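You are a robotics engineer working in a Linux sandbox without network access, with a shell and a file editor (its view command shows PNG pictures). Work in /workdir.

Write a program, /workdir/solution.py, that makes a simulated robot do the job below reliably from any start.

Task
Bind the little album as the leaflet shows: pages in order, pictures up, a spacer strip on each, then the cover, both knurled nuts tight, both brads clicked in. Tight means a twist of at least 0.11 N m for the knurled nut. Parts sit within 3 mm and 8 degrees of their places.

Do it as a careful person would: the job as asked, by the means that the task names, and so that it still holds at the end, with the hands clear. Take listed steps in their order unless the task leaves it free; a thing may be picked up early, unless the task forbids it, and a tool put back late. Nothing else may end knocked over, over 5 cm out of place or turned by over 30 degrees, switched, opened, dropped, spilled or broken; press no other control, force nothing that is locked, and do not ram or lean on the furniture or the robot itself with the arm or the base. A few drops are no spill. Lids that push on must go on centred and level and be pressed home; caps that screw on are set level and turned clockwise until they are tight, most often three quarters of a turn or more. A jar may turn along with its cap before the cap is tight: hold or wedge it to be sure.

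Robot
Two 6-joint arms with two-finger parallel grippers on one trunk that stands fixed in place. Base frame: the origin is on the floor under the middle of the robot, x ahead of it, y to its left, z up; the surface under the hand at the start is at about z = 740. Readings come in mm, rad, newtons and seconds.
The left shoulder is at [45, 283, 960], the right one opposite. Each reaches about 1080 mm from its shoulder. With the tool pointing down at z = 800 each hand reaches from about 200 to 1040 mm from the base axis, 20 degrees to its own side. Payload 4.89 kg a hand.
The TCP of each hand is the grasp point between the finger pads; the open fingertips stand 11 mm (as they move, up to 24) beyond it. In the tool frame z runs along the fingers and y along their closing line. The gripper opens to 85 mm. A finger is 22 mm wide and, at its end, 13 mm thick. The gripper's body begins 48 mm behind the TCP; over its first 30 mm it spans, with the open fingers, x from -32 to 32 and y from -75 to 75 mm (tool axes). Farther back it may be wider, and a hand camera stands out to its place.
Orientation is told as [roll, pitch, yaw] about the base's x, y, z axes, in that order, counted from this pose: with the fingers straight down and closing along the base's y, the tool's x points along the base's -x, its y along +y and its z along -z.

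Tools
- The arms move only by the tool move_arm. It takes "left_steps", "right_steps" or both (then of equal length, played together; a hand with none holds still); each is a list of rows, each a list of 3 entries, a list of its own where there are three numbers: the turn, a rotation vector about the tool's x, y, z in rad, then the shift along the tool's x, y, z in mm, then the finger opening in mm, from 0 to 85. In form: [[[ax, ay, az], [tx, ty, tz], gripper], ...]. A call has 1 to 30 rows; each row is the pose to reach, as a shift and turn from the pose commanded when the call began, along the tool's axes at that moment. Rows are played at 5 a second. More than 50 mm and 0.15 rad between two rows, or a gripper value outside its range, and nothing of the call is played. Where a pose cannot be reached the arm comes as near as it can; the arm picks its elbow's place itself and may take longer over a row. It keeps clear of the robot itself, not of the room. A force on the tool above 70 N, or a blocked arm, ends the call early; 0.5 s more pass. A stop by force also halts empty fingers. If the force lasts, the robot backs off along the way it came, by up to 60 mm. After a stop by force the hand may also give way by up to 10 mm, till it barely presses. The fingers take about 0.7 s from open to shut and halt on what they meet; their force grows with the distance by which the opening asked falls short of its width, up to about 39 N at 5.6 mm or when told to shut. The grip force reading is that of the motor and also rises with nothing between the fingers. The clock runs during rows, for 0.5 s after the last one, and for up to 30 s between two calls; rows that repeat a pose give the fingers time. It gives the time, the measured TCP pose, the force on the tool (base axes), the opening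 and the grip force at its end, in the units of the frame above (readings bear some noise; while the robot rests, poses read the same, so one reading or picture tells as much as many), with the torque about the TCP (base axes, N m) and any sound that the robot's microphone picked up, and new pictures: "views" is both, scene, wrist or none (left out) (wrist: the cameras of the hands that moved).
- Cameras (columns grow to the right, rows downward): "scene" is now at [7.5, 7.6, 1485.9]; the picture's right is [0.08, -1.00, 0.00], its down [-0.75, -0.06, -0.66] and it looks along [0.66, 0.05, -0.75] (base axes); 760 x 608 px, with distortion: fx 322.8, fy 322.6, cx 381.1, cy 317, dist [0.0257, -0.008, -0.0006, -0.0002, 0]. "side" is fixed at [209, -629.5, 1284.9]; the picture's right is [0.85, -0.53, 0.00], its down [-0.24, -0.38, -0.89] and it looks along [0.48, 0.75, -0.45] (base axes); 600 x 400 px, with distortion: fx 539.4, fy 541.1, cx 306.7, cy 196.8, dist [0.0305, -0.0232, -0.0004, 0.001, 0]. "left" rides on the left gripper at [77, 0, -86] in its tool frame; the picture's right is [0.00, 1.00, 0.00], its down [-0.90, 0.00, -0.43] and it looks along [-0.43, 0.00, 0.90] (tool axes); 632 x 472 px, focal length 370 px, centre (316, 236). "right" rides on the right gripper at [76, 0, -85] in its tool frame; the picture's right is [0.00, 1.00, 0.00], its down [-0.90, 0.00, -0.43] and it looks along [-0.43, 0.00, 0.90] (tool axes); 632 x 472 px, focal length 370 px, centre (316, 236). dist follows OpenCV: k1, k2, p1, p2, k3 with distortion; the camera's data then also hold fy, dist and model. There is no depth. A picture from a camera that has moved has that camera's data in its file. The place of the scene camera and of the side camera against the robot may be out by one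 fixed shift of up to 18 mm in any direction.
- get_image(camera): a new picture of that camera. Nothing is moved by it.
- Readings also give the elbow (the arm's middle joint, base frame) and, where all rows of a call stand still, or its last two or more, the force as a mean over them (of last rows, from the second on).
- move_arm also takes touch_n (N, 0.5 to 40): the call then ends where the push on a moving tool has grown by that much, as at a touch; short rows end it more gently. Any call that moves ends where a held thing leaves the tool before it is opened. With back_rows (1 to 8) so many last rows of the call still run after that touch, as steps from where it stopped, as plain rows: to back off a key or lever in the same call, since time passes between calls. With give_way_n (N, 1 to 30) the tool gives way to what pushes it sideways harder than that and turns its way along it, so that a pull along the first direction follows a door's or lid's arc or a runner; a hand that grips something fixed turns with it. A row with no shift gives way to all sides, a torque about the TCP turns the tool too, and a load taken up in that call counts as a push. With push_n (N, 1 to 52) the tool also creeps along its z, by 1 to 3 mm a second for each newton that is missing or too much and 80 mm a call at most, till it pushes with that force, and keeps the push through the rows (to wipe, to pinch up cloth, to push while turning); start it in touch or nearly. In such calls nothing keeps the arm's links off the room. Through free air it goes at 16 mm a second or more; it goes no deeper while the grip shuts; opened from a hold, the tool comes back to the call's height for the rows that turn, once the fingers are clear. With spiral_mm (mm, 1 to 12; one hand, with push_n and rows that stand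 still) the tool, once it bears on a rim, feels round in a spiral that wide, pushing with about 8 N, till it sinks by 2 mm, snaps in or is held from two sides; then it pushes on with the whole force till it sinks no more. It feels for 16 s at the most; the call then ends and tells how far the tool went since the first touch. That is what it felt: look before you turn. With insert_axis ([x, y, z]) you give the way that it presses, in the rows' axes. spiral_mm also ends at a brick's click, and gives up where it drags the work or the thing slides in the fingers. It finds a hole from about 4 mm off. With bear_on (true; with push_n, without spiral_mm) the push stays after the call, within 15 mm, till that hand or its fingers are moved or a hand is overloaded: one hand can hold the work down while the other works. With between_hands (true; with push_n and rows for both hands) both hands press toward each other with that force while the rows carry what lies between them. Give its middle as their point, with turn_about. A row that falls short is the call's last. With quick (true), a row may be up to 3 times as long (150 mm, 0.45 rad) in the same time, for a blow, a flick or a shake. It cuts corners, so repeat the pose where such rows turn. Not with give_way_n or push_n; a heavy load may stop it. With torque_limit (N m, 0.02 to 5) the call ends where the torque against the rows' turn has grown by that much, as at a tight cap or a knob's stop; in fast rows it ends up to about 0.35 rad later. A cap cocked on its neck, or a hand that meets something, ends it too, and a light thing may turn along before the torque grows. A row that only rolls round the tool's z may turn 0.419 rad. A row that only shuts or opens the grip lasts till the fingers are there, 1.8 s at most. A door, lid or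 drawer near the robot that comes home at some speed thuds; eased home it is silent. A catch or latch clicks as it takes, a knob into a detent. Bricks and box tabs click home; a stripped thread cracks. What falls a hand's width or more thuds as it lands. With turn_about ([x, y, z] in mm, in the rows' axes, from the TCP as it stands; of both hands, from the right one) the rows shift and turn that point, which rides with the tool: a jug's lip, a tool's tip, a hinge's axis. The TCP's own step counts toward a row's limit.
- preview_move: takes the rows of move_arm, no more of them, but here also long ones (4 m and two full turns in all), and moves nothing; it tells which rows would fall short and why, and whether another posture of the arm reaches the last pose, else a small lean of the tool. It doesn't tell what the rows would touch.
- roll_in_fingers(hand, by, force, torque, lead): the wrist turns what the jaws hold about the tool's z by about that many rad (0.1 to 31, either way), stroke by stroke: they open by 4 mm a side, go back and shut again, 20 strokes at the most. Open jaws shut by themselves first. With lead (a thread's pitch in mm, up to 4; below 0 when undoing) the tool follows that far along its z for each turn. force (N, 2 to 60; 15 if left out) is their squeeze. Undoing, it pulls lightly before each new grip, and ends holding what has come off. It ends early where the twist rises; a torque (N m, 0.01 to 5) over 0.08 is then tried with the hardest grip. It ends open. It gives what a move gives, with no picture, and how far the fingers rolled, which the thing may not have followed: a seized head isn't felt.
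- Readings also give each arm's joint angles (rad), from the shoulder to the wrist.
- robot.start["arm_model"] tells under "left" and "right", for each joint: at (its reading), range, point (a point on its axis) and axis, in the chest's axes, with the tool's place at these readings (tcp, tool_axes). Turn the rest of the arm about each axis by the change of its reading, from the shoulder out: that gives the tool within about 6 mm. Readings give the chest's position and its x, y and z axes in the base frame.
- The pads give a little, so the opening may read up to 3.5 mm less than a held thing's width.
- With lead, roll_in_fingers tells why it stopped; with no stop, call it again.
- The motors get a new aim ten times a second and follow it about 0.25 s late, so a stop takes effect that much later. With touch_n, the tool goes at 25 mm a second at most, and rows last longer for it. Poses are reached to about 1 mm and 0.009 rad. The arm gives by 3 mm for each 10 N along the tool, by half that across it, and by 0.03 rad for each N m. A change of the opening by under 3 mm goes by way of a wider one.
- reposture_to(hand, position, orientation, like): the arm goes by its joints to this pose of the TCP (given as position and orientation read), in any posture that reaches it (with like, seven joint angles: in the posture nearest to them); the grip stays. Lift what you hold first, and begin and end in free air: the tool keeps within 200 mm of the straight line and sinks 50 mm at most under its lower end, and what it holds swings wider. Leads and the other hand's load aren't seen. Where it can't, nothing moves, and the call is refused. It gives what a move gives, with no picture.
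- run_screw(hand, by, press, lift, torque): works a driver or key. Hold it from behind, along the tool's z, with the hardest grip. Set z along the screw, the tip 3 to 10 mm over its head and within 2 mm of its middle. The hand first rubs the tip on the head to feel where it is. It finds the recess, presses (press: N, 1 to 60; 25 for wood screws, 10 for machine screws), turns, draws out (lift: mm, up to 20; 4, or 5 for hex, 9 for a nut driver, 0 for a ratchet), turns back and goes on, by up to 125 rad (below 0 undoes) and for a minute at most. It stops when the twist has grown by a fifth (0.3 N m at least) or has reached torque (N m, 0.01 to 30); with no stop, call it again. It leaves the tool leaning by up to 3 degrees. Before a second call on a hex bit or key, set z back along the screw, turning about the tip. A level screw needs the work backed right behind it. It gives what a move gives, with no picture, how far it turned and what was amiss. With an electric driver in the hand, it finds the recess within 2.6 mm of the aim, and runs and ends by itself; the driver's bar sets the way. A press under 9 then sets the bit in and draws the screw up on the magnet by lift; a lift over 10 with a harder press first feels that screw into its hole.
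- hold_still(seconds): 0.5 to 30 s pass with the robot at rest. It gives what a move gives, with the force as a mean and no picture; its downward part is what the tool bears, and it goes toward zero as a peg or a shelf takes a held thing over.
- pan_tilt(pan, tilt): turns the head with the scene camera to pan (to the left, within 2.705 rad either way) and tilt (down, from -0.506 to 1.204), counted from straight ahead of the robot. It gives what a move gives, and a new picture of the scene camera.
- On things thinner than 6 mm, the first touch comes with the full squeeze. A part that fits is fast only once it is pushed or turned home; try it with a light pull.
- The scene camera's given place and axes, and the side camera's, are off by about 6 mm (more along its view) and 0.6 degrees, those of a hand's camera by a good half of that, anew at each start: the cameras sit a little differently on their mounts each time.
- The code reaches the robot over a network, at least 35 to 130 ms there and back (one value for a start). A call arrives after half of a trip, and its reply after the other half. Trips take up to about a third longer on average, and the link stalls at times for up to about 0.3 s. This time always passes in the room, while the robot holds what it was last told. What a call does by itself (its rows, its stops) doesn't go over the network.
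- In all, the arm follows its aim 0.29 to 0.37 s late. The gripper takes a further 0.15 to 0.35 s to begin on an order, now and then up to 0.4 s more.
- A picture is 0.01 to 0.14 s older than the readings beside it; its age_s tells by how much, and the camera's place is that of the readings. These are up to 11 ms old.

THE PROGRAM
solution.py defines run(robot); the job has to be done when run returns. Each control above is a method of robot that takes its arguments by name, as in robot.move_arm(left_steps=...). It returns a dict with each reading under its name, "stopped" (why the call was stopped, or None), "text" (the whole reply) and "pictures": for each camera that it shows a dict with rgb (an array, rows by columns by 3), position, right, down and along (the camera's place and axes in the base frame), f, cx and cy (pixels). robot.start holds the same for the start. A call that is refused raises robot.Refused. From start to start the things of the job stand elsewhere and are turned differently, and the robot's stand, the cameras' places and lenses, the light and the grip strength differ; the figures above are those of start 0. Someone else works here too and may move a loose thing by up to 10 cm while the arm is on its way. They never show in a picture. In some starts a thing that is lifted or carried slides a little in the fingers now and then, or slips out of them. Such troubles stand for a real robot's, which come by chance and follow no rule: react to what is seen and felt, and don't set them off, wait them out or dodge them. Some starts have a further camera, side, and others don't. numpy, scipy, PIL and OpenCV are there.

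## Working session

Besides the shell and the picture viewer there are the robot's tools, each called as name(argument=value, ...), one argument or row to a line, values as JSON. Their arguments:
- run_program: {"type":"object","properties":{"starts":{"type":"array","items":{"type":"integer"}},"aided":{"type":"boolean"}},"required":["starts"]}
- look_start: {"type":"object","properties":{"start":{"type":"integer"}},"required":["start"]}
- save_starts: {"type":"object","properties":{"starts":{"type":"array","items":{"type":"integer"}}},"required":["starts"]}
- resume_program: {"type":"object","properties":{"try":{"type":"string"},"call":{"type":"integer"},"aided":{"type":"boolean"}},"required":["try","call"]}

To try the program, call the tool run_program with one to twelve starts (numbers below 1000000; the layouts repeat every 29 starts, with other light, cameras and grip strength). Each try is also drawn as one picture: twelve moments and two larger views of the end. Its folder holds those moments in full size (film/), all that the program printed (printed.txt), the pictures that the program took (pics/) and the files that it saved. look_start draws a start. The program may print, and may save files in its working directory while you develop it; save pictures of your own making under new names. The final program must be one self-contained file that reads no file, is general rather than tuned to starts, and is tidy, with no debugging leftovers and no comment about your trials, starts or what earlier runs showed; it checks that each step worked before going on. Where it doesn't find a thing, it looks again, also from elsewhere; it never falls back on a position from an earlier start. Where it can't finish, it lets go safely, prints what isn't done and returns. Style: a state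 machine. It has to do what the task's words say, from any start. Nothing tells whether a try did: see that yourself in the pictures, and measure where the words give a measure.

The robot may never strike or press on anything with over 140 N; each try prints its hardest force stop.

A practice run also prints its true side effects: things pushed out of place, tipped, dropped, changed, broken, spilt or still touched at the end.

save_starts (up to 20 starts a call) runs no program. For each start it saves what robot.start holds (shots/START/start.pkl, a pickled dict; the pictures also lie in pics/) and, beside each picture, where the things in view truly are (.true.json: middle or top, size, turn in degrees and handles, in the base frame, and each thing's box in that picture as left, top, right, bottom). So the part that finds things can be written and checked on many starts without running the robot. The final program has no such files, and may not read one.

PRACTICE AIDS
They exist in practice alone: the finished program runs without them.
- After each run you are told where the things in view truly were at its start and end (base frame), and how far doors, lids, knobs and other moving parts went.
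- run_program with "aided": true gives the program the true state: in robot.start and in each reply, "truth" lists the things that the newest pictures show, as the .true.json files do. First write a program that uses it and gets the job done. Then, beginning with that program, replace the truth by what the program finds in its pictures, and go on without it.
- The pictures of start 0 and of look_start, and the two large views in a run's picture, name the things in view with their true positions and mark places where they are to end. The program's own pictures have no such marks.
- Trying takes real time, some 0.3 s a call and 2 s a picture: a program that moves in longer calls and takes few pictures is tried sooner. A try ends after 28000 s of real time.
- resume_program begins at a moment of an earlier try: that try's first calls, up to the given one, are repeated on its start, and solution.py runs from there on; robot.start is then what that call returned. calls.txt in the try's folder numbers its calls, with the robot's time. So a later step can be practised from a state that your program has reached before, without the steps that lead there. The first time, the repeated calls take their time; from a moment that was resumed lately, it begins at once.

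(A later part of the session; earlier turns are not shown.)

```bash
cd /workdir && cat src/p4_arm.py src/p5_plans.py
```

```text
# ---------------------------------------------------------------------------
# The arms
# ---------------------------------------------------------------------------

NOTHING = np.zeros((0, 3))


class Stuck(Exception):
    """The job cannot go on."""


class Arm:
    """One arm: its readings, its reach and its moves, all in the board's frame."""

    SIDE_OFFSET, WRIST_OFFSET, WRIST_TO_TCP = 133.3, 99.7, 242.0
    LONGEST, TWIST_RANGE, MOST_ACROSS = 806.0, 2.85, 190.0
    LOOKING_OPENING = 28.0

    def __init__(self, robot, side):
        self.robot, self.side = robot, side
        self.sign = 1 if side == "left" else -1
        start = robot.start
        self.shoulder = np.add(start["chest position"], start["arm_model"][side]["point"][0])
        self.board = np.eye(4)
        self.read(start)
        self.aim = self.tcp.copy()
        self.opening = min(self.width, 85.0)
        self.holds = False      # whether something has been between the fingers since they last shut
        picture = start["pictures"][side]
        self.stated_eye = inv(self.tcp) @ pose(picture["position"], camera_axes(picture))
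        self.eye = self.stated_eye.copy()
        self.felt = np.zeros(2, np.float32)

    def rebase(self, shift):
        """Goes over to a board frame that has this pose in the present one."""
        self.board = self.board @ shift
        self.tcp, self.aim = inv(shift) @ self.tcp, inv(shift) @ self.aim
        self.shoulder = apply(inv(shift), self.shoulder)

    def read(self, reply):
        self.reply = reply
        angles = Rotation.from_euler("xyz", reply[self.side + "_orientation"])
        self.tcp = inv(self.board) @ pose(reply[self.side + "_position"], angles.as_matrix() @ DOWN_AXES)
        self.width = reply[self.side + "_grip_width"]
        self.grip_force = reply[self.side + "_grip_force"]
        self.force = np.array(reply[self.side + "_wrist_force"])
        self.torque = np.array(reply[self.side + "_wrist_torque"])

    def free_yaw(self, frame):
        """The tool's yaw at this place with the last joint in the middle of its range."""
        wrist = frame[:3, 3] - self.WRIST_TO_TCP * frame[:3, 2] - self.shoulder
        offset = math.asin(self.SIDE_OFFSET / max(norm(wrist[:2]), 200))
        return math.atan2(wrist[1], wrist[0]) + self.sign * offset

    def twist(self, frame):
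        """How far the last joint is from the middle of its range."""
        return wrap(hand_angles(frame)[0] - self.free_yaw(frame))

    def reaches(self, frame):
        yaw = self.free_yaw(frame)
        across = np.array([-math.sin(yaw), math.cos(yaw), 0])
        wrist = (frame[:3, 3] - self.WRIST_TO_TCP * frame[:3, 2] + self.sign * self.SIDE_OFFSET * across
                 - self.WRIST_OFFSET * unit(np.cross(frame[:3, 2], across)))
        return (250 < norm(wrist - self.shoulder) < self.LONGEST and self.sign * frame[1, 3] > -self.MOST_ACROSS
                and abs(self.twist(frame)) < self.TWIST_RANGE - 0.3)

    def reaches_down(self, x, y, z=90):
        frame = pose([x, y, z], hand_axes(0))
        return self.reaches(pose(frame[:3, 3], hand_axes(self.free_yaw(frame))))

    def path(self, start, end, step):
        """Poses from start to end; the yaw goes the way that keeps the last joint in range."""
        first, last = (np.r_[frame[:3, 3], self.free_yaw(frame) + self.twist(frame), hand_angles(frame)[1:]]
                       for frame in (start, end))
        change = last - first
        turns = max((abs(change[3]) + 0.5 * norm(change[4:])) / 0.14, norm(change[3:]) / 0.135)
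        count = math.ceil(max(norm(change[:3]) / step, turns, 1))
        between = [first + change * k / count for k in range(1, count + 1)]
        return [pose(numbers[:3], hand_axes(*numbers[3:])) for numbers in between]

    def play(self, frames, views=None, **options):
        """Moves through these poses, one for each row. Returns why it stopped, if it did."""
        if len(frames) > 30:
            return self.play(frames[:25], **options) or self.play(frames[25:], views, **options)
        rows, vector = [], np.zeros(3)
        for frame in frames:
            step = inv(self.aim) @ frame
            short = turn_vector(step)
            vector = min((short, short - 2 * math.pi * unit(short)), key=lambda choice: norm(choice - vector))
            rows.append([vector.round(5).tolist(), step[:3, 3].round(3).tolist(), float(self.opening)])
        self.read(self.robot.move_arm(**{self.side + "_steps": rows}, **options, **({"views": views} if views else {})))
        stopped = self.reply["stopped"] or ""
        self.holds &= self.width > self.opening + 1.0 and "left the tool" not in stopped
        if "lies on the row" in stopped:
            way = unit(frames[-1][:3, 3] - self.aim[:3, 3])
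            self.aim = shifted(self.aim, way * np.dot(self.tcp[:3, 3] - self.aim[:3, 3], way))
        elif stopped or "push_n" in options:
            self.aim = self.tcp.copy()
        else:
            self.aim = frames[-1]
        if norm(self.force) < 3:
            lag = np.clip(self.aim[:3, 3] - self.tcp[:3, 3], -0.7, 0.7)
            slack = np.clip(turn_vector(self.aim[:3, :3] @ self.tcp[:3, :3].T), -0.004, 0.004)
            self.aim = pose(self.tcp[:3, 3] + lag, turn(slack) @ self.tcp[:3, :3])
        return stopped

    def move(self, frame, step=40.0, rest=0, **options):
        return self.play(self.path(self.aim, frame, step) + [frame] * rest, **options)

    def rise(self, distance, step=15.0, **options):
        return self.move(shifted(self.aim, UP * distance), step, **options)

    def lower(self, z, touch):
        """Goes straight down to a height, or until the tool touches something."""
        return self.move(at_height(self.aim, z), step=3.0, touch_n=touch)

    def press(self, force, **options):
        """Pushes straight down, whichever way the tool leans."""
        down = self.aim[:3, :3].T @ -UP
        leaning = {"insert_axis": down.round(4).tolist()} if down[2] < 0.999 else {}
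        return self.play([self.aim] * 5, push_n=force, **leaning, **options)

    def roll(self, angle, step=0.4, lead=0.0, **options):
        """Turns the tool about its own z, clockwise seen from above, following a thread of that lead."""
        angles = np.linspace(0, angle, math.ceil(abs(angle) / step) + 1)[1:]
        return self.play([self.aim @ pose([0, 0, lead * a / (2 * math.pi)], spin(a)) for a in angles], **options)

    def grip(self, opening):
        self.opening, self.holds = opening, opening < self.opening
        self.play([self.aim])

    def settle(self, frame, within=0.55, upright=0.9, tries=2):
        """Takes out what is left between the measured pose and the wanted one."""
        for _ in range(tries):
            miss = frame[:3, 3] - self.tcp[:3, 3]
            slack = turn_vector(frame[:3, :3] @ self.tcp[:3, :3].T)
            if norm(miss[:2]) < within and abs(miss[2]) < upright and norm(slack) < 0.008:
                break
            if self.move(pose(self.aim[:3, 3] + 0.8 * miss, turn(0.5 * slack) @ self.aim[:3, :3]), rest=1):
                break

    def travel(self, target, bench, load=NOTHING, opening=None, **options):
        """Moves to the target over whatever is in the way; the fingers go to a new opening once they are clear.

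        load is the points of a held part, in the tool's frame."""
        opening = self.opening if opening is None else opening
        points = np.vstack([hand_points(self.opening), hand_points(opening), load])
        frames = [self.aim] + self.path(self.aim, target, 40.0)
        floors = np.array([bench.safe_height(frame, points) for frame in frames])
        floors[1:-1] = np.maximum(floors[1:-1], np.maximum(floors[:-2], floors[2:]))
        rows = np.arange(len(frames))
        heights = (floors - 25 * abs(rows - rows[:, None])).max(axis=1)
        frames = [at_height(frame, max(z, frame[2, 3])) for frame, z in zip(frames, heights)]
        if frames[0][2, 3] > self.aim[2, 3] + 1:
            stopped = self.rise(frames[0][2, 3] - self.aim[2, 3])
            if stopped:
                return stopped
        self.opening = opening
        if frames[-1][2, 3] > target[2, 3] + 0.1:
            frames += frames[-1:] + self.path(frames[-1], target, 15.0)
        return self.play(frames[1:] + [target], **options)

    def park(self, bench):
        spot = pose([-200, self.sign * 440, 220], hand_axes(0))
        if norm(self.tcp[:3, 3] - spot[:3, 3]) > 20:
            self.travel(spot, bench)

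    def viewpoint(self, target, distance, yaw, aside=0.0, lean=(0.0, 0.0)):
        """A pose in reach from which the camera sees the target ahead of the fingers, as nearly as it can."""
        outward = unit((target - self.shoulder)[:2])
        in_tool = self.eye[:3, 3] + distance * np.array([-0.22, 0, 0.975]) + [0, aside, 0]
        for extra in np.arange(0, 1.6, 0.05):
            more, back = min(extra, 0.8), 400 * max(extra - 0.8, 0)
            axes = hand_axes(yaw, lean[0] + more * outward[1], lean[1] - more * outward[0])
            frame = pose(target - axes @ in_tool - back * np.r_[outward, 0], axes)
            if self.reaches(shifted(frame, 15 * UP)):
                return frame
        raise Stuck("a spot that has to be looked at is out of reach")

    def look(self, bench, *viewpoint, **options):
        frame = self.viewpoint(*viewpoint, **options)
        frame = at_height(frame, max(frame[2, 3], bench.safe_height(frame, hand_points(self.LOOKING_OPENING))))
        self.travel(frame, bench, opening=self.LOOKING_OPENING, views="wrist")
        return View(self)


# ---------------------------------------------------------------------------
# Planning how to take a part and where to put it
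# ---------------------------------------------------------------------------

STEEPEST_LEAN, WIDEST = 0.8, 85.0
LEAN_AT_ALBUM = {"page": 0.22, "strip": 0.22, "nut": 0.02, "brad": 0.45}
MOST_OFF_MIDDLE = {"page": 24, "strip": 24, "nut": 1, "brad": 6}


@dataclass
class Grasp:
    """The tool's pose on a part, the part's width between the pads and the opening to come down with."""
    arm: Arm
    handle: Handle
    frame: np.ndarray
    width: float
    opening: float
    cost: float


@dataclass
class Plan:
    """A grasp and the pose to bring the part to: its seat, or a clear spot to take it from again."""
    grasp: Grasp
    goal: np.ndarray
    to_seat: bool


def lean_of(frame):
    return math.pi - tilt(frame)


def closing_axes(kind, handle, place):
    """Directions along which the fingers may shut on a part, each with a cost."""
    if kind.flat:
        own, level = place[:3, handle.axis], unit(np.cross(place[:3, 1], UP))
        axes = [(level, 0.0)] if kind is STRIP else [(own, 1.5 * handle.raised + 4 * handle.axis)]
        if kind is not STRIP and not handle.raised and abs(own[2]) > 0.06:
            axes += [(unit(own + level), 8.0), (level, 10.0)]
        return [(side * axis, cost) for axis, cost in axes for side in (-1, 1)]
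    count = 12 if kind is BRAD else 24
    axes = [(place[:3, :3] @ spin(k * 2 * math.pi / count)[0], 2.0 * (kind is BRAD and k % 2)) for k in range(count)]
    if tilt(place) > 0.2:
        axes += [(side * unit(np.cross(place[:3, 2], UP)), 3.0 * (kind is BRAD)) for side in (-1, 1)]
    return [(axis, cost + 4 * abs(axis[2])) for axis, cost in axes if abs(axis[2]) < 0.38]


def approaches(kind, handle, place):
    """The tool's axes for each way of coming down on a part, with a cost."""
    for across, cost in closing_axes(kind, handle, place):
        down = unit(across * across[2] - UP)
        upright = np.c_[np.cross(across, down), across, down]
        if kind.flat:
            along = place[:3, 1 - handle.axis] @ upright
            square = math.atan(-along[2] / along[0])
            leans = square + np.array([0, -0.1, 0.1, -0.2, 0.2, -0.35, 0.35, -0.55, 0.55])
        else:
            normal = -place[:3, 2] @ upright
            square = math.atan2(normal[0], normal[2])
            leans = np.r_[square + np.array([0, -0.2, 0.2, -0.4, 0.4]), [-0.75, -0.4, 0, 0.4, 0.75] if abs(square) > 0.2 else []]
        for lean in leans:
            axes = upright @ turn([0, lean, 0])
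            if lean_of(axes) < STEEPEST_LEAN:
                yield axes, cost + (12 if kind.flat else 5) * min(abs(lean - square), 0.6) + 0.5 * abs(lean)


def grasp_at(kind, handle, place, frame, gap, bench, grid):
    """Centres the tool on a handle and sinks it as far as there is room.

    Returns its pose, the handle's width and how far the pads reach over their contacts, or None."""
    skin = apply(inv(frame) @ place, handle.skin)
    between = abs(skin[:, 0]) < 10.5
    skin, foot = skin[between], skin[between & (handle.skin[:, 2] == handle.skin[:, 2].min())]
    if len(skin) < 6 or (handle.raised and len(foot) < 12):
        return None
    low, high = skin[:, 1].min(), skin[:, 1].max()
    width, deepest = high - low, (foot[:, 2].min() if handle.raised else skin[:, 2].max()) - handle.spare
    if not kind.flat and width < 17:
        return None
    frame = frame @ pose([0, (low + high) / 2, deepest - tip_reach(width - 2 * (not kind.flat))])
    points = hand_points(min(width + 2 * gap, WIDEST), width)
    back = max(0.0, 0.2 - bench.clearances(grid, frame, points).min()) / -frame[2, 2]
    frame = frame @ pose([0, 0, -back])
    overlap = deepest - back - max(skin[abs(skin[:, 1] - side) < 0.5, 2].min() for side in (low, high))
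    least = 4.0 if not kind.flat else 1.2 if kind is STRIP and abs(place[2, 0]) > 0.3 else 2.7
    if overlap < least or bench.clearances(grid, frame, points).min() < 0.1:
        return None
    return frame, width, overlap


def alike(frame, other):
    return norm(frame[:3, 3] - other[:3, 3]) < 9 and abs(frame[:3, 1] @ other[:3, 1]) > 0.9 and frame[:3, 2] @ other[:3, 2] > 0.97


def grasps(kind, place, arms, bench, grid, failed=()):
    """The ways to take a part that leave the hand clear of a height map, the best first."""
    found = []
    offsets = [0, -7, 7, -14, 14, -21, 21, -30, 30, -40, 40] if kind.flat else [0, -5, 5]
    ways = [(handle, *approach) for handle in kind.handles for approach in approaches(kind, handle, place)]
    for (handle, axes, cost), offset in itertools.product(ways, offsets):
        middle = apply(place, handle.skin.mean(axis=0) * kind.flat)
        for gap in (6.0, 3.0):
            fit = grasp_at(kind, handle, place, pose(middle + offset * axes[:, 0], axes), gap, bench, grid)
            if fit:
                frame, width, overlap = fit
                opening = min(width + 2 * gap, WIDEST)
                wider = np.vstack([hand_points(opening + 5) + [dx, 0, 0] for dx in (-3, 3)])
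                total = (cost + abs(offset) * (0.1 if kind.flat else 0.6) + 0.5 * (6 - gap)
                         + (4 * max(0.0, 3.7 - overlap) if kind.flat else max(0.0, 7 - overlap))
                         + 3 * (bench.clearances(grid, frame, wider).min() < -1)
                         + 6 * sum(alike(frame, old) for old in failed))
                found += [Grasp(arm, handle, frame, width, opening, total + effort(arm, arm.aim, frame))
                          for arm in arms if arm.reaches(shifted(frame, 30 * UP))]
                break
    return sorted(found, key=lambda grasp: grasp.cost)


def effort(arm, start, end):
    return norm(end[:3, 3] - start[:3, 3]) / 300 + 0.3 * abs(arm.twist(end) - arm.twist(start))


def release_lift(bench, grid, frame, width):
    """How far above a pose the hand has to stop so that it can open."""
    return max(0.0, 0.5 - bench.clearances(grid, frame, hand_points(width + 8, width + 2)).min())


def can_seat(kind, grasp, held, seat, bench, grid):
    """Whether a part that lies like this in the fingers can be brought to a seat and let go there."""
    frame = seat @ inv(held)
    hover = shifted(frame, UP * (POST_TOP + 8 + kind.rest - seat[2, 3]))
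    return (lean_of(frame) < LEAN_AT_ALBUM[kind.family] and abs(held[0, 3]) < MOST_OFF_MIDDLE[kind.family]
            and (kind is BRAD or abs(held[1, 2]) < 0.03) and grasp.arm.reaches(hover)
            and release_lift(bench, grid, frame, grasp.width) < (8 if kind.flat else 0.1))


def plan_to_seat(kind, sighting, options, bench, grid):
    """Straight to the album, which needs a part whose lie in the fingers can be trusted."""
    if not sighting.level and kind in (STRIP, NUT):
        return None
    pairs = [(grasp, inv(grasp.frame) @ sighting.place, seat) for grasp in options[:300] for seat in bench.seats(kind)]
    for grasp, held, seat in sorted(pairs, key=lambda pair: pair[0].cost + effort(pair[0].arm, pair[0].frame, pair[2] @ inv(pair[1]))):
        if can_seat(kind, grasp, held, seat, bench, grid):
            return Plan(grasp, seat, True)
    return None


def righted(kind, held, yaw):
    """The tool's axes that bring a held part as near to level as leaning about the closing line can."""
    if kind.flat:
        along = held[:3, np.argmax(abs(held[0, :2]))]
        lean = math.atan(along[2] / along[0])
    else:
        lean = math.atan2(held[0, 2], -held[2, 2])
    return hand_axes(yaw) @ turn([0, np.clip(lean, -0.75, 0.75), 0])


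def clear_spots(kind, near, arms, bench):
    """Spots on the felt, in reach of an arm that can work at the album, the handiest first, and the room around them."""
    room = cv2.distanceTransform(np.uint8((bench.cautious == 0) & (bench.floor == 0)), cv2.DIST_L2, 5)
    seat = bench.seats(kind)[0][:3, 3]
    placers = [arm for arm in arms if arm.reaches_down(*seat[:2], 130)] or [min(arms, key=lambda arm: norm(arm.shoulder - seat))]
    spots = corners(np.arange(-170, 91, 10), np.arange(-330, 331, 10), [0])
    space = bench.lookup(room, spots)
    costs = norm(spots - near[:3, 3], axis=1) + 0.5 * norm(spots, axis=1) - 5 * np.minimum(space, 50)
    enough = kind.skin[:, 0].max() + (10 if kind.family == "page" else 22)
    return [spots[k] for k in np.argsort(costs) if space[k] > enough
            and any(arm.reaches_down(spots[k, 0] + 15, spots[k, 1]) for arm in placers)], room


def aside_goal(kind, arm, held, width, spots, room, bench):
    """The pose in which to let go of a held part at one of these spots, or None."""
    for spot, change in itertools.product(spots, np.array([0, 1, -1, 2, -2, 3, -3]) * math.pi / 6):
        axes = righted(kind, held, hand_angles(arm.aim)[0] + change)
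        goal = pose(spot, axes @ held[:3, :3])
        points = apply(goal, kind.points)
        if bench.lookup(room, points).min() > 7:
            goal = shifted(goal, -UP * points[:, 2].min())
            frame = goal @ inv(held)
            lift = release_lift(bench, bench.cautious, frame, width)
            if arm.reaches(shifted(frame, 40 * UP)) and lift < 8:
                return shifted(goal, UP * lift)
    return None


def plan_aside(kind, sighting, options, arms, bench):
    """To a clear spot, where the part comes to lie level and in reach."""
    def cost(grasp):
        held = inv(grasp.frame) @ sighting.place
        return grasp.cost + (0 if kind.flat else 12 * max(0.0, tilt(righted(kind, held, 0) @ held[:3, :3]) - 0.3))

    spots, room = clear_spots(kind, sighting.place, arms, bench)
    for grasp in sorted(options, key=cost)[:12]:
        goal = aside_goal(kind, grasp.arm, inv(grasp.frame) @ sighting.place, grasp.width, spots[:150], room, bench)
        if goal is not None:
            return Plan(grasp, goal, False)
    return None


def plan_drag(place, arms, bench):
    """For a strip that is hemmed in or too far: the arm, and where its shut fingers press on it and slide it to."""
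    level = pose(place[:3, 3], spin(heading(place)))
    ways = [(abs(length - 30) * (1 if length > 30 else 4) + 60 * abs(angle), pose(length * spin(way)[0], spin(angle)))
            for length in (5, 10, 20, 30, 45, 60) for way in np.arange(8) * math.pi / 4 for angle in (0, -0.1, 0.1, -0.4, 0.4)]
    fingertips = np.vstack([hand_points(0) + [0, dy, 0] for dy in (-1.5, 1.5)])

    def slides(frame, points, motion, room):
        steps = [level @ pose(share * motion[:3, 3], spin(share * heading(motion))) @ inv(level) for share in np.linspace(0, 1, 6)]
        return all(bench.clearances(bench.cautious, step @ frame, points).min() > room for step in steps)

    def can_be_taken(end):
        for yaw, offset in itertools.product((-math.pi / 2, math.pi / 2), (0, -20, 20, -40, 40)):
            start = pose(end[:3, 3] + offset * end[:3, 1], hand_axes(heading(end) + yaw))
            fit = grasp_at(STRIP, STRIP.handles[0], end, start, 4.5, bench, bench.cautious)
            if fit and any(arm.reaches(shifted(fit[0], 50 * UP)) for arm in arms):
                return True
        return False

    for _, motion in sorted(ways, key=lambda way: way[0]):
        end = level @ motion
        if end[0, 3] < TABLE_FRONT + 7 or not slides(place, STRIP.skin * [0.75, 0.97, 0], motion, -1) or not can_be_taken(end):
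            continue
        for lean, aside, side, arm in itertools.product((0, 0.3, 0.5), (0, -4, 4, -8, 8), (-1, 1), arms):
            if lean:
                axes = hand_axes(heading(level) + (side + 1) * math.pi / 2) @ turn([0, lean, 0])
            else:
                axes = hand_axes(heading(level) + side * math.pi / 2)
            contact = [11 * np.sign(-axes[2, 0]) if lean else 0, 0, tip_reach(0)]
            frame = pose(apply(level, [aside, 0, STRIP.rest]) - axes @ contact, axes)
            if arm.reaches(shifted(frame, 30 * UP)) and slides(frame, fingertips, motion, 1):
                return arm, frame, end @ inv(level) @ frame
    return None
```

```bash
cd /workdir && cat src/p6_job.py
```

```text
# ---------------------------------------------------------------------------
# The job, as a state machine
# ---------------------------------------------------------------------------

class State(enum.Enum):
    LOCATE_BOARD = enum.auto()
    CALIBRATE = enum.auto()
    NEXT_STEP = enum.auto()
    SURVEY = enum.auto()
    FIND = enum.auto()
    PLAN = enum.auto()
    DRAG = enum.auto()
    PICK = enum.auto()
    CARRY = enum.auto()
    SET_ASIDE = enum.auto()
    STACK = enum.auto()
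    THREAD = enum.auto()
    TIGHTEN = enum.auto()
    CLICK = enum.auto()
    CHECK = enum.auto()
    FINISH = enum.auto()
    GIVE_UP = enum.auto()
    END = enum.auto()


class Job:
    """Each state is a method of the same name that does its work and returns the next state."""

    HEAD_POSES = [(0.1, 0.85), (0.5, 0.85), (-0.4, 0.85), (0.1, 0.6), (0.1, 1.1)]
    STATIONS = {"right": [(-130, -60), (-130, -310), (70, -310), (70, -60)], "left": [(-130, 230), (70, 230)]}
    MOST_PLANS, MOST_SURVEYS = 14, 4
    SEATING_TORQUE, TIGHT_TORQUES = 0.07, (0.15, 0.22)
    TORQUE_PER_GRIP = 0.0085    # what the pads pass on to a nut without slipping, in N m for each N

    def __init__(self, robot):
        self.robot, self.bench = robot, Bench()
        self.arms = [Arm(robot, side) for side in ("right", "left")]
        self.scene, self.head_poses = robot.start["pictures"]["scene"], list(self.HEAD_POSES)
        self.located = False
        self.guesses = {}       # for each kind, the poses where such a part may lie
        self.kind = None        # the kind of part of the present step
        self.sighting = None    # that part as it was last seen
        self.route = None       # the plan for it
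        self.held = None        # its pose in the tool's frame while it is in the fingers
        self.left_at = None     # where it was when it last left the fingers
        self.seat = None        # its place in the album
        self.blocked = False    # whether the album was felt to be higher than it should be
        self.failed = []        # the grasps that did not work in this step
        self.plans = self.surveys = self.looks = 0

    def run(self):
        state = State.LOCATE_BOARD
        while state is not State.END:
            try:
                state = getattr(self, state.name.lower())()
            except (Stuck, self.robot.Refused) as trouble:
                print(f"Stopped in {state.name}: {trouble}")
                state = State.END if state is State.GIVE_UP else State.GIVE_UP

    # -- Helpers -------------------------------------------------------------

    def use(self, arm):
        """Sends the other arm out of the way."""
        for other in self.arms:
            if other is not arm:
                other.park(self.bench)
        self.arm = arm
        return arm

    def use_arm_for(self, x, y):
        """Keeps to the present arm if that can point straight down at this spot."""
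        return self.use(min(self.arms, key=lambda arm: 2 * (not arm.reaches_down(x, y)) + (arm is not self.arm)))

    def load(self):
        return apply(self.held, self.kind.points)

    def look_again_at(self, place):
        self.guesses[self.kind].insert(0, place)
        return State.FIND

    def let_go(self):
        """Opens the fingers a little and returns where the part then is."""
        self.left_at, self.held = self.arm.tcp @ self.held, None
        self.arm.grip(min(self.route.grasp.width + 8, WIDEST))
        return self.left_at

    def after_drop(self):
        """A part that fell over the album may have come down on the posts."""
        self.left_at = levelled(self.let_go(), self.kind.rest)
        self.arm.rise(40)
        return State.CHECK if self.kind.flat and norm(self.left_at[:2, 3]) < 120 else self.look_again_at(self.left_at)

    def touch_height(self, x, y, highest, lowest):
        """The height at which the shut fingers touch something at this spot."""
        arm, tip = self.arm, tip_reach(0)
        starts = [pose([x, y, highest + tip + 6], hand_axes(yaw)) for yaw in (-math.pi / 2, math.pi / 2)]
        start = min(starts, key=lambda start: 9 * (not arm.reaches(start)) + effort(arm, arm.aim, start))
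        arm.travel(start, self.bench, opening=0.0)
        arm.lower(lowest + tip, touch=3)
        return arm.tcp[2, 3] - tip

    # -- Finding the board ---------------------------------------------------

    def locate_board(self):
        votes, board = board_from_scene(self.scene) if self.scene else (0.0, None)
        self.scene = None
        if votes > 2.5:
            for arm in self.arms:
                arm.rebase(inv(arm.board) @ board)
            self.located = True
            return State.CALIBRATE
        if not self.head_poses:
            raise Stuck("the project board was not found")
        for arm in self.arms:
            arm.move(inv(arm.board) @ pose([400, arm.sign * 450, 1080], hand_axes(0)))
        pan, down = self.head_poses.pop(0)
        self.scene = self.robot.pan_tilt(pan=pan, tilt=down)["pictures"]["scene"]
        return State.LOCATE_BOARD

    def calibrate(self):
        """Each arm measures the board, and its own camera's mount, from several sides of the jig."""
        for arm in self.arms:
            self.use(arm)
            jig = np.zeros(3)
            views = [arm.look(self.bench, jig, 300, 0)]
            felt = corners(np.arange(-170, 90, 4), np.arange(-300, 80, 4), [0])[:, None]
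            in_view = views[0].sample(np.uint8(views[0].free), felt) > 0
            arm.felt = np.median(views[0].sample(log_tints(views[0].image), felt)[in_view], axis=0)
            views[0].update()
            score, shift = jig_from_view(views[0])
            if score < 0.6:
                return State.LOCATE_BOARD
            arm.rebase(shift)
            for distance, yaw, lean in ((215, -1.3, (0, 0)), (215, 0, (-0.4, 0)), (215, 1.3, (0, -0.1)), (230, 0, (0, 0.22))):
                views.append(arm.look(self.bench, jig, distance, arm.sign * yaw, lean=(arm.sign * lean[0], lean[1])))
            for reaches in ((14, 10, 6, 3), (6, 3, 2), (3, 2)):
                for view in views:
                    view.update()
                numbers, count, share = fit_board(views, self.bench, np.array([5, 5, 5, 0.6, 0.6, 0.6, 10, 10, 1, 3]), reaches)
                arm.eye = arm.eye @ nudge(numbers[:6])
                arm.rebase(board_shift(numbers[6:]))
            if count < 300 or share < 0.7:
                arm.eye = arm.stated_eye.copy()
                return State.LOCATE_BOARD
            error = self.touch_height(-14, 0, BACK_COVER_TOP + 4, BACK_COVER_TOP - 4) - BACK_COVER_TOP
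            note("cal", arm.side, arm.board[:3, 3], heading(arm.board), count, share, error)
            if abs(error) < 2.5:
                arm.rebase(pose(UP * error))
                arm.eye = pose(-UP * error) @ arm.eye
        return State.NEXT_STEP

    def follow_board(self, view):
        """Keeps up with the board if it has been nudged."""
        numbers, count, share = fit_board([view], self.bench, np.array([1e-3] * 6 + [4, 4, 1e-3, 1]), (8, 4, 2))
        note("board", numbers[6:], count, share)
        if count > 60 and share > 0.7 and norm(numbers[6:8]) + 0.4 * abs(numbers[9]) > 0.9:
            for arm in self.arms:
                arm.rebase(board_shift(numbers[6:]))
            view.update()

    # -- Finding a part ------------------------------------------------------

    def next_step(self):
        if len(self.bench.placed) == len(LEAFLET_STEPS):
            return State.FINISH
        self.kind = LEAFLET_STEPS[len(self.bench.placed)]
        self.seat = self.bench.seats(self.kind)[0]
        self.failed, self.plans, self.surveys, self.looks = [], 0, 0, 0
        return State.FIND

    def survey(self):
        """Looks over the whole table, each time from other places, and notes where the parts seem to lie."""
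        if self.surveys == self.MOST_SURVEYS:
            raise Stuck(f"no {self.kind.name} was found")
        yaw, shift = [(0, (0, 0)), (0.7, (-40, 60)), (-0.7, (40, -60)), (0, (90, 0))][self.surveys]
        self.surveys += 1
        views = []
        for arm in sorted(self.arms, key=lambda arm: arm is not self.arm):
            self.use(arm)
            views += [arm.look(self.bench, np.r_[np.add(station, shift), 0], 330, yaw) for station in self.STATIONS[arm.side]]
        self.bench.note_loose(views, np.zeros(3), 700)
        for kind in {kind for kind in LEAFLET_STEPS[len(self.bench.placed):] if kind.flat == self.kind.flat}:
            heights = [kind.rest + z for z in ((RAIL_TOP,) if kind.family == "page" else (-BOARD_THICKNESS, 3))]
            found = spot(kind, views, self.bench, np.zeros(3), 520, heights)
            found.sort(key=lambda pair: (pair[0] < 0.65, norm(pair[1][:2, 3]) if kind is STRIP else -pair[0]))
            note("survey", kind.name, [(round(score, 2), place[:2, 3]) for score, place in found])
            self.guesses[kind] = [place for _, place in found]
        return State.FIND

    def close_views(self, guess):
        """Two views of a spot, and the hand's yaw in them. Beside the album, both are taken from the outside."""
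        kind, centre = self.kind, guess[:3, 3]
        arm = self.use(self.arms[int(centre[1] > 70)])
        middle = arm.free_yaw(pose(centre, hand_axes(0)))
        yaw = middle + wrap(heading(guess) + math.pi / 2 - middle, math.pi) if kind.flat else (0, 0.8, -0.8)[self.looks % 3]
        way = self.bench.off_album(centre)
        x, y = 0.3 * unit(way) * (norm(way) < 40)
        self.looks += 1
        return [arm.look(self.bench, centre, 210 if kind.flat else 180, yaw, aside, (-y, x)) for aside in (-55, 55)], yaw

    def find(self):
        """Looks closely at the next spot where the part may lie. It asks for less once the table has been searched in vain."""
        kind, bench = self.kind, self.bench
        if not self.guesses.get(kind):
            return State.SURVEY
        guess = self.guesses[kind].pop(0)
        top, leniency = guess[:3, 2], 0.07 * max(self.surveys - 1, 0)
        for _ in range(3):
            centre = guess[:3, 3]
            views, yaw = self.close_views(guess)
            self.sighting = sight(kind, views, bench, centre, top, 0.55 - leniency)
            note("seen", kind.name, self.sighting)
            if self.sighting is None or not bench.may_hold_parts(*self.sighting.place[:2, 3]):
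                break
            guess = self.sighting.place
            if norm(guess[:2, 3] - centre[:2]) < 22 and (not kind.flat or abs(wrap(heading(guess) + math.pi / 2 - yaw, math.pi)) < 0.6):
                if self.sighting.agreement < 0.7 - leniency:
                    break
                bench.note_loose(views, centre, 110, but=(kind, guess))
                self.guesses[kind] = [other for other in self.guesses[kind] if norm(other[:2, 3] - guess[:2, 3]) > 12]
                return State.PLAN
        return State.FIND

    def plan(self):
        kind, sighting, bench = self.kind, self.sighting, self.bench
        self.plans += 1
        if self.plans > self.MOST_PLANS:
            raise Stuck(f"the {kind.name} could not be put in its place")
        seat = self.seat_under(sighting.place)
        if seat is not None and not self.blocked:
            self.seat, self.left_at = seat, sighting.place
            return State.TIGHTEN if kind is NUT else State.CHECK
        if self.blocked and norm((sighting.place - self.seat)[:2, 3]) > 90:
            return State.CHECK
        for grid in (bench.cautious, bench.fixed):
            options = grasps(kind, sighting.place, self.arms, bench, grid, self.failed)
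            direct = plan_to_seat(kind, sighting, options, bench, grid) if len(self.failed) < 3 else None
            self.route = direct or plan_aside(kind, sighting, options, self.arms, bench)
            if self.route:
                note("plan", self.route)
                self.seat, self.blocked = self.route.goal if self.route.to_seat else self.seat, False
                return State.PICK
            if kind is STRIP and grid is bench.cautious:
                self.route = plan_drag(sighting.place, self.arms, bench)
                if self.route:
                    return State.DRAG
        return State.CHECK if self.blocked else State.FIND

    # -- Taking and carrying -------------------------------------------------

    def drag(self):
        """Slides a strip into the open with the shut fingertips."""
        arm, start, end = self.route
        self.use(arm).travel(shifted(start, 10 * UP), self.bench, opening=0.0)
        arm.lower(start[2, 3] - 3, touch=3)
        if arm.tcp[2, 3] < start[2, 3] + 3:
            arm.move(at_height(end, arm.aim[2, 3]), step=2.0, push_n=4)
        return self.look_again_at(end @ inv(start) @ self.sighting.place)

    def pick(self):
        """Makes sure from above that the part is still there, comes down on it and grips it."""
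        kind, place, grasp, bench = self.kind, self.sighting.place, self.route.grasp, self.bench
        arm, height = self.use(grasp.arm), grasp.frame[2, 3]
        over_part = apply(place, kind.points)[:, 2].max() + tip_reach(grasp.opening) + 12
        above = at_height(grasp.frame, max(height + 28, over_part, bench.safe_height(grasp.frame, hand_points(grasp.opening))))
        arm.travel(above, bench, opening=grasp.opening, views="wrist")
        matcher = Matcher(kind, [View(arm)], bench, place)
        now = matcher.refine(place, [5, 5, 0, 0, 0, 10 * kind.flat], (3, 1), axes=np.eye(3))
        note("before", now[:3, 3] - place[:3, 3], norm(turn_vector(inv(place) @ now)), matcher.agreement(now, unseen=2.0))
        moved = norm(now[:3, 3] - place[:3, 3]) > 3 or norm(turn_vector(inv(place) @ now)) > 0.08
        if moved or matcher.agreement(now, unseen=1.0) < 0.75 * min(self.sighting.agreement, 0.75):
            self.failed.append(grasp.frame)
            return self.look_again_at(place)
        arm.settle(above, within=0.9, tries=1)
        advance = tip_reach(grasp.width) - tip_reach(grasp.opening)
        if arm.lower(height - (advance + 3 if grasp.handle.raised else 0.3), touch=3):
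            height = arm.tcp[2, 3] + advance - 0.3
        if height > grasp.frame[2, 3] + 2.2:
            self.failed.append(grasp.frame)
            return self.look_again_at(place)
        arm.settle(at_height(grasp.frame, height), within=0.8, upright=0.45, tries=3)
        self.held = inv(grasp.frame) @ place
        if not grasp.handle.raised:
            self.held[[0, 2], 3] = (inv(arm.tcp) @ place)[[0, 2], 3]
        arm.grip(grasp.width - 8 if self.route.to_seat else 0.0)
        if not arm.holds or (self.route.to_seat and abs(arm.width - grasp.width) > (1.5 if kind.flat else 3)):
            self.failed.append(grasp.frame)
            return self.look_again_at(self.let_go())
        return State.CARRY if self.route.to_seat else State.SET_ASIDE

    def carry(self):
        """Brings the part over its seat and sees how it lies in the fingers."""
        kind, arm, bench = self.kind, self.arm, self.bench
        for _ in range(3):
            frame = self.seat @ inv(self.held)
            hover = at_height(frame, bench.safe_height(frame, np.vstack([hand_points(arm.width), self.load()])))
            arm.travel(hover, bench, self.load(), views="wrist")
            if not arm.holds:
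                return self.after_drop()
            view = View(arm)
            expected = view.hand @ self.held
            matcher = Matcher(kind, [view], bench, expected)
            seen = matcher.refine(expected, [8, 0.3, 0, 0, 30 * kind.flat, 0], axes=view.hand[:3, :3])
            slide, swung = norm((seen - expected)[:3, 3]), norm(turn_vector(inv(expected) @ seen))
            note("in hand", (seen - expected)[:3, 3] @ view.hand[:3, :3], swung, matcher.agreement(seen), matcher.cost(expected), matcher.cost(seen))
            if matcher.agreement(seen) < 0.6:
                break
            if slide < (1.2 if kind.family == "page" else 2.5) and swung < (0.035 if kind.family == "page" else 0.08):
                arm.settle(hover)
                if not arm.holds:
                    return self.after_drop()
                return State.STACK if kind.flat else State.THREAD if kind is NUT else State.CLICK
            self.held = inv(view.hand) @ seen
            if kind.family != "page" or not can_seat(kind, self.route.grasp, self.held, self.seat, bench, bench.fixed):
                break
        return self.reroute()

    def reroute(self):
        """Changes the plan for the held part: it is to be put down and taken afresh."""
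        spots, room = clear_spots(self.kind, self.arm.tcp, self.arms, self.bench)
        goal = aside_goal(self.kind, self.arm, self.held, self.route.grasp.width, spots, room, self.bench)
        if goal is None:
            raise Stuck(f"there is no room to put the {self.kind.name} down")
        self.route = Plan(self.route.grasp, goal, False)
        return State.SET_ASIDE

    def set_aside(self):
        """Puts the held part down on the felt. A strip that stands on its edge is then pushed over."""
        arm, frame = self.arm, self.route.goal @ inv(self.held)
        arm.travel(shifted(frame, 15 * UP), self.bench, self.load())
        if not arm.holds:
            return self.after_drop()
        if arm.lower(frame[2, 3] + 0.3, touch=2.5):
            arm.rise(0.7)
        on_edge = self.kind is STRIP and arm.width < 7
        self.left_at, self.held, self.failed = at_height(arm.tcp @ self.held, self.kind.rest), None, []
        arm.grip(min(arm.width + 8, WIDEST))
        if on_edge:
            raised = at_height(arm.aim, 10.5 + tip_reach(arm.opening))
            arm.play(arm.path(arm.aim, raised, 5.0) + [raised @ pose([0, y, 0]) for y in range(0, 17, 4)])
        return self.look_again_at(self.left_at)

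    # -- Putting a part in its place -----------------------------------------

    def feed(self, z, slack, force):
        """Lowers the held part to a height of the tool, feeling for the way where it catches. Tells if it got there."""
        arm = self.arm
        for _ in range(3):
            arm.lower(z, touch=4)
            if arm.tcp[2, 3] < z + slack or not arm.holds:
                break
            arm.press(force, spiral_mm=3)
            if arm.tcp[2, 3] < z + slack or not arm.holds:
                break
        return arm.tcp[2, 3] < z + slack and arm.holds

    def start_over(self):
        """After a part would not go in."""
        if not self.arm.holds:
            return self.look_again_at(self.let_go())
        return self.reroute()

    def stack(self):
        frame = self.seat @ inv(self.held)
        lift = max(0.8, release_lift(self.bench, self.bench.cautious, frame, self.route.grasp.width))
        under_shoulder = COVER_TOP - 0.5 - (self.seat[2, 3] - self.kind.rest)
        if not self.feed(frame[2, 3] + lift, 2.0, 6) and self.arm.holds and self.arm.tcp[2, 3] - frame[2, 3] > min(under_shoulder, 13):
            return self.start_over()
        self.let_go()
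        return State.CHECK

    def thread(self):
        """Sets the nut on its post and gives it the first turn. A nut that slides on over the thread has not caught."""
        arm, frame = self.arm, self.seat @ inv(self.held)
        caught = frame[2, 3] + THREAD_START - COVER_TOP
        if not self.feed(caught - 4, 6.0, 5) or arm.tcp[2, 3] < caught - 1.8 or norm((arm.tcp - frame)[:2, 3]) > 5:
            return self.start_over()
        arm.roll(arm.twist(arm.aim) + arm.TWIST_RANGE, lead=THREAD_PITCH, torque_limit=self.SEATING_TORQUE)
        self.let_go()
        return State.TIGHTEN

    def tighten(self):
        """Runs the nut down stroke by stroke, then turns it slowly until it has twice resisted with the full torque."""
        post, stops = pose([*self.seat[:2, 3], COVER_TOP + 4.5 + tip_reach(22)], hand_axes(0)), 0
        arm = self.use_arm_for(*post[:2, 3])
        if norm((arm.tcp - post)[:3, 3]) > 10:
            arm.travel(shifted(post, 20 * UP), self.bench, opening=31.0)
            arm.lower(post[2, 3], touch=3)
        for _ in range(18):
            arm.roll(arm.twist(arm.aim) - (1.0 if stops else arm.TWIST_RANGE) or 0.01)
            arm.settle(pose(post[:3, 3], hand_axes(hand_angles(arm.aim)[0])), within=0.7)
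            arm.grip(0.0 if stops else 14.0)
            if not arm.holds:
                break
            if stops:
                limit = float(np.clip(self.TORQUE_PER_GRIP * arm.grip_force, *self.TIGHT_TORQUES))
                stopped = arm.roll(1.8, step=0.06, lead=THREAD_PITCH, torque_limit=limit)
            else:
                stopped = arm.roll(arm.twist(arm.aim) + arm.TWIST_RANGE, lead=THREAD_PITCH, torque_limit=self.SEATING_TORQUE)
            stops = stops + 1 if "torque" in stopped else 0
            note("stroke", stops, arm.twist(arm.tcp))
            arm.grip(31.0)
            if stops == 3:
                return State.CHECK
        arm.grip(31.0)
        return self.look_again_at(self.seat)

    def click(self):
        """Presses the brad into its hole until it snaps, or at least holds against a light pull."""
        arm, frame = self.arm, self.seat @ inv(self.held)
        arm.lower(frame[2, 3] - 1, touch=4)
        clicked = "snap" in arm.reply["text"]
        for force in (10, 16):
            if clicked or not arm.holds:
                break
            arm.press(force, spiral_mm=3)
            clicked = "snap" in arm.reply["text"]
        note("brad", clicked, arm.tcp[2, 3] - frame[2, 3])
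        if not clicked and arm.holds and arm.tcp[2, 3] < frame[2, 3] + 1.5:
            arm.move(shifted(frame, 1.5 * UP), step=1.0, rest=2)
            clicked = arm.force[2] < -1.8
        if not clicked:
            return self.start_over()
        self.let_go()
        return State.CHECK

    def seat_under(self, place):
        """The seat that a part in this pose lies on or over, if any."""
        for seat in self.bench.seats(self.kind):
            aligned = not self.kind.flat or abs(wrap(heading(place) - heading(seat))) < 0.08
            if aligned and norm((place - seat)[:2, 3]) < 3.5 and place[2, 3] > seat[2, 3] - 4 and tilt(place) < 0.5:
                return seat
        return None

    def check(self):
        """Feels how high the part lies, presses it home if it hangs, and sees that it is where it belongs."""
        kind, seat = self.kind, self.seat
        top = seat[2, 3] + (kind.rest if kind.flat else 6.0)
        x, y = (23, 0) if kind.flat else seat[:2, 3]
        arm = self.use_arm_for(x, y)
        excess = self.touch_height(x, y, POST_TOP + 8, top - 4.5) - top
        if excess > 1.2 and kind is not NUT:
            arm.press(8 if kind.flat else 15)
            excess = arm.tcp[2, 3] - tip_reach(0) - top
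        self.blocked = excess > 1.5 and kind is not NUT
        view = arm.look(self.bench, seat[:3, 3], 200, hand_angles(arm.aim)[0])
        self.follow_board(view)
        matcher = Matcher(kind, [view], self.bench, seat)
        place = matcher.refine(seat, [5, 5, 0, 0, 0, 10 * kind.flat])
        note("check", kind.name, excess, (place - seat)[:2, 3], wrap(heading(place) - heading(seat)), matcher.agreement(place))
        if not -2.2 < excess < 1.5 or matcher.agreement(place) < 0.65 or self.seat_under(place) is None:
            return self.look_again_at(self.left_at)
        self.bench.placed.append((kind, seat))
        self.bench.refresh()
        return State.NEXT_STEP

    # -- Ending --------------------------------------------------------------

    def finish(self):
        for arm in sorted(self.arms, key=lambda arm: arm is not self.arm):
            arm.park(self.bench)
        print("The album is bound.")
        return State.END

    def give_up(self):
        left = LEAFLET_STEPS[len(self.bench.placed):]
        print("Not done:", ", ".join(kind.name for kind in left))
        if self.held is not None:
            self.arm.lower(tip_reach(0) - BOARD_THICKNESS, touch=3)
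            self.let_go()
        if self.located:
            for arm in sorted(self.arms, key=lambda arm: arm is not self.arm):
                arm.park(self.bench)
        return State.END


def run(robot):
    Job(robot).run()
```

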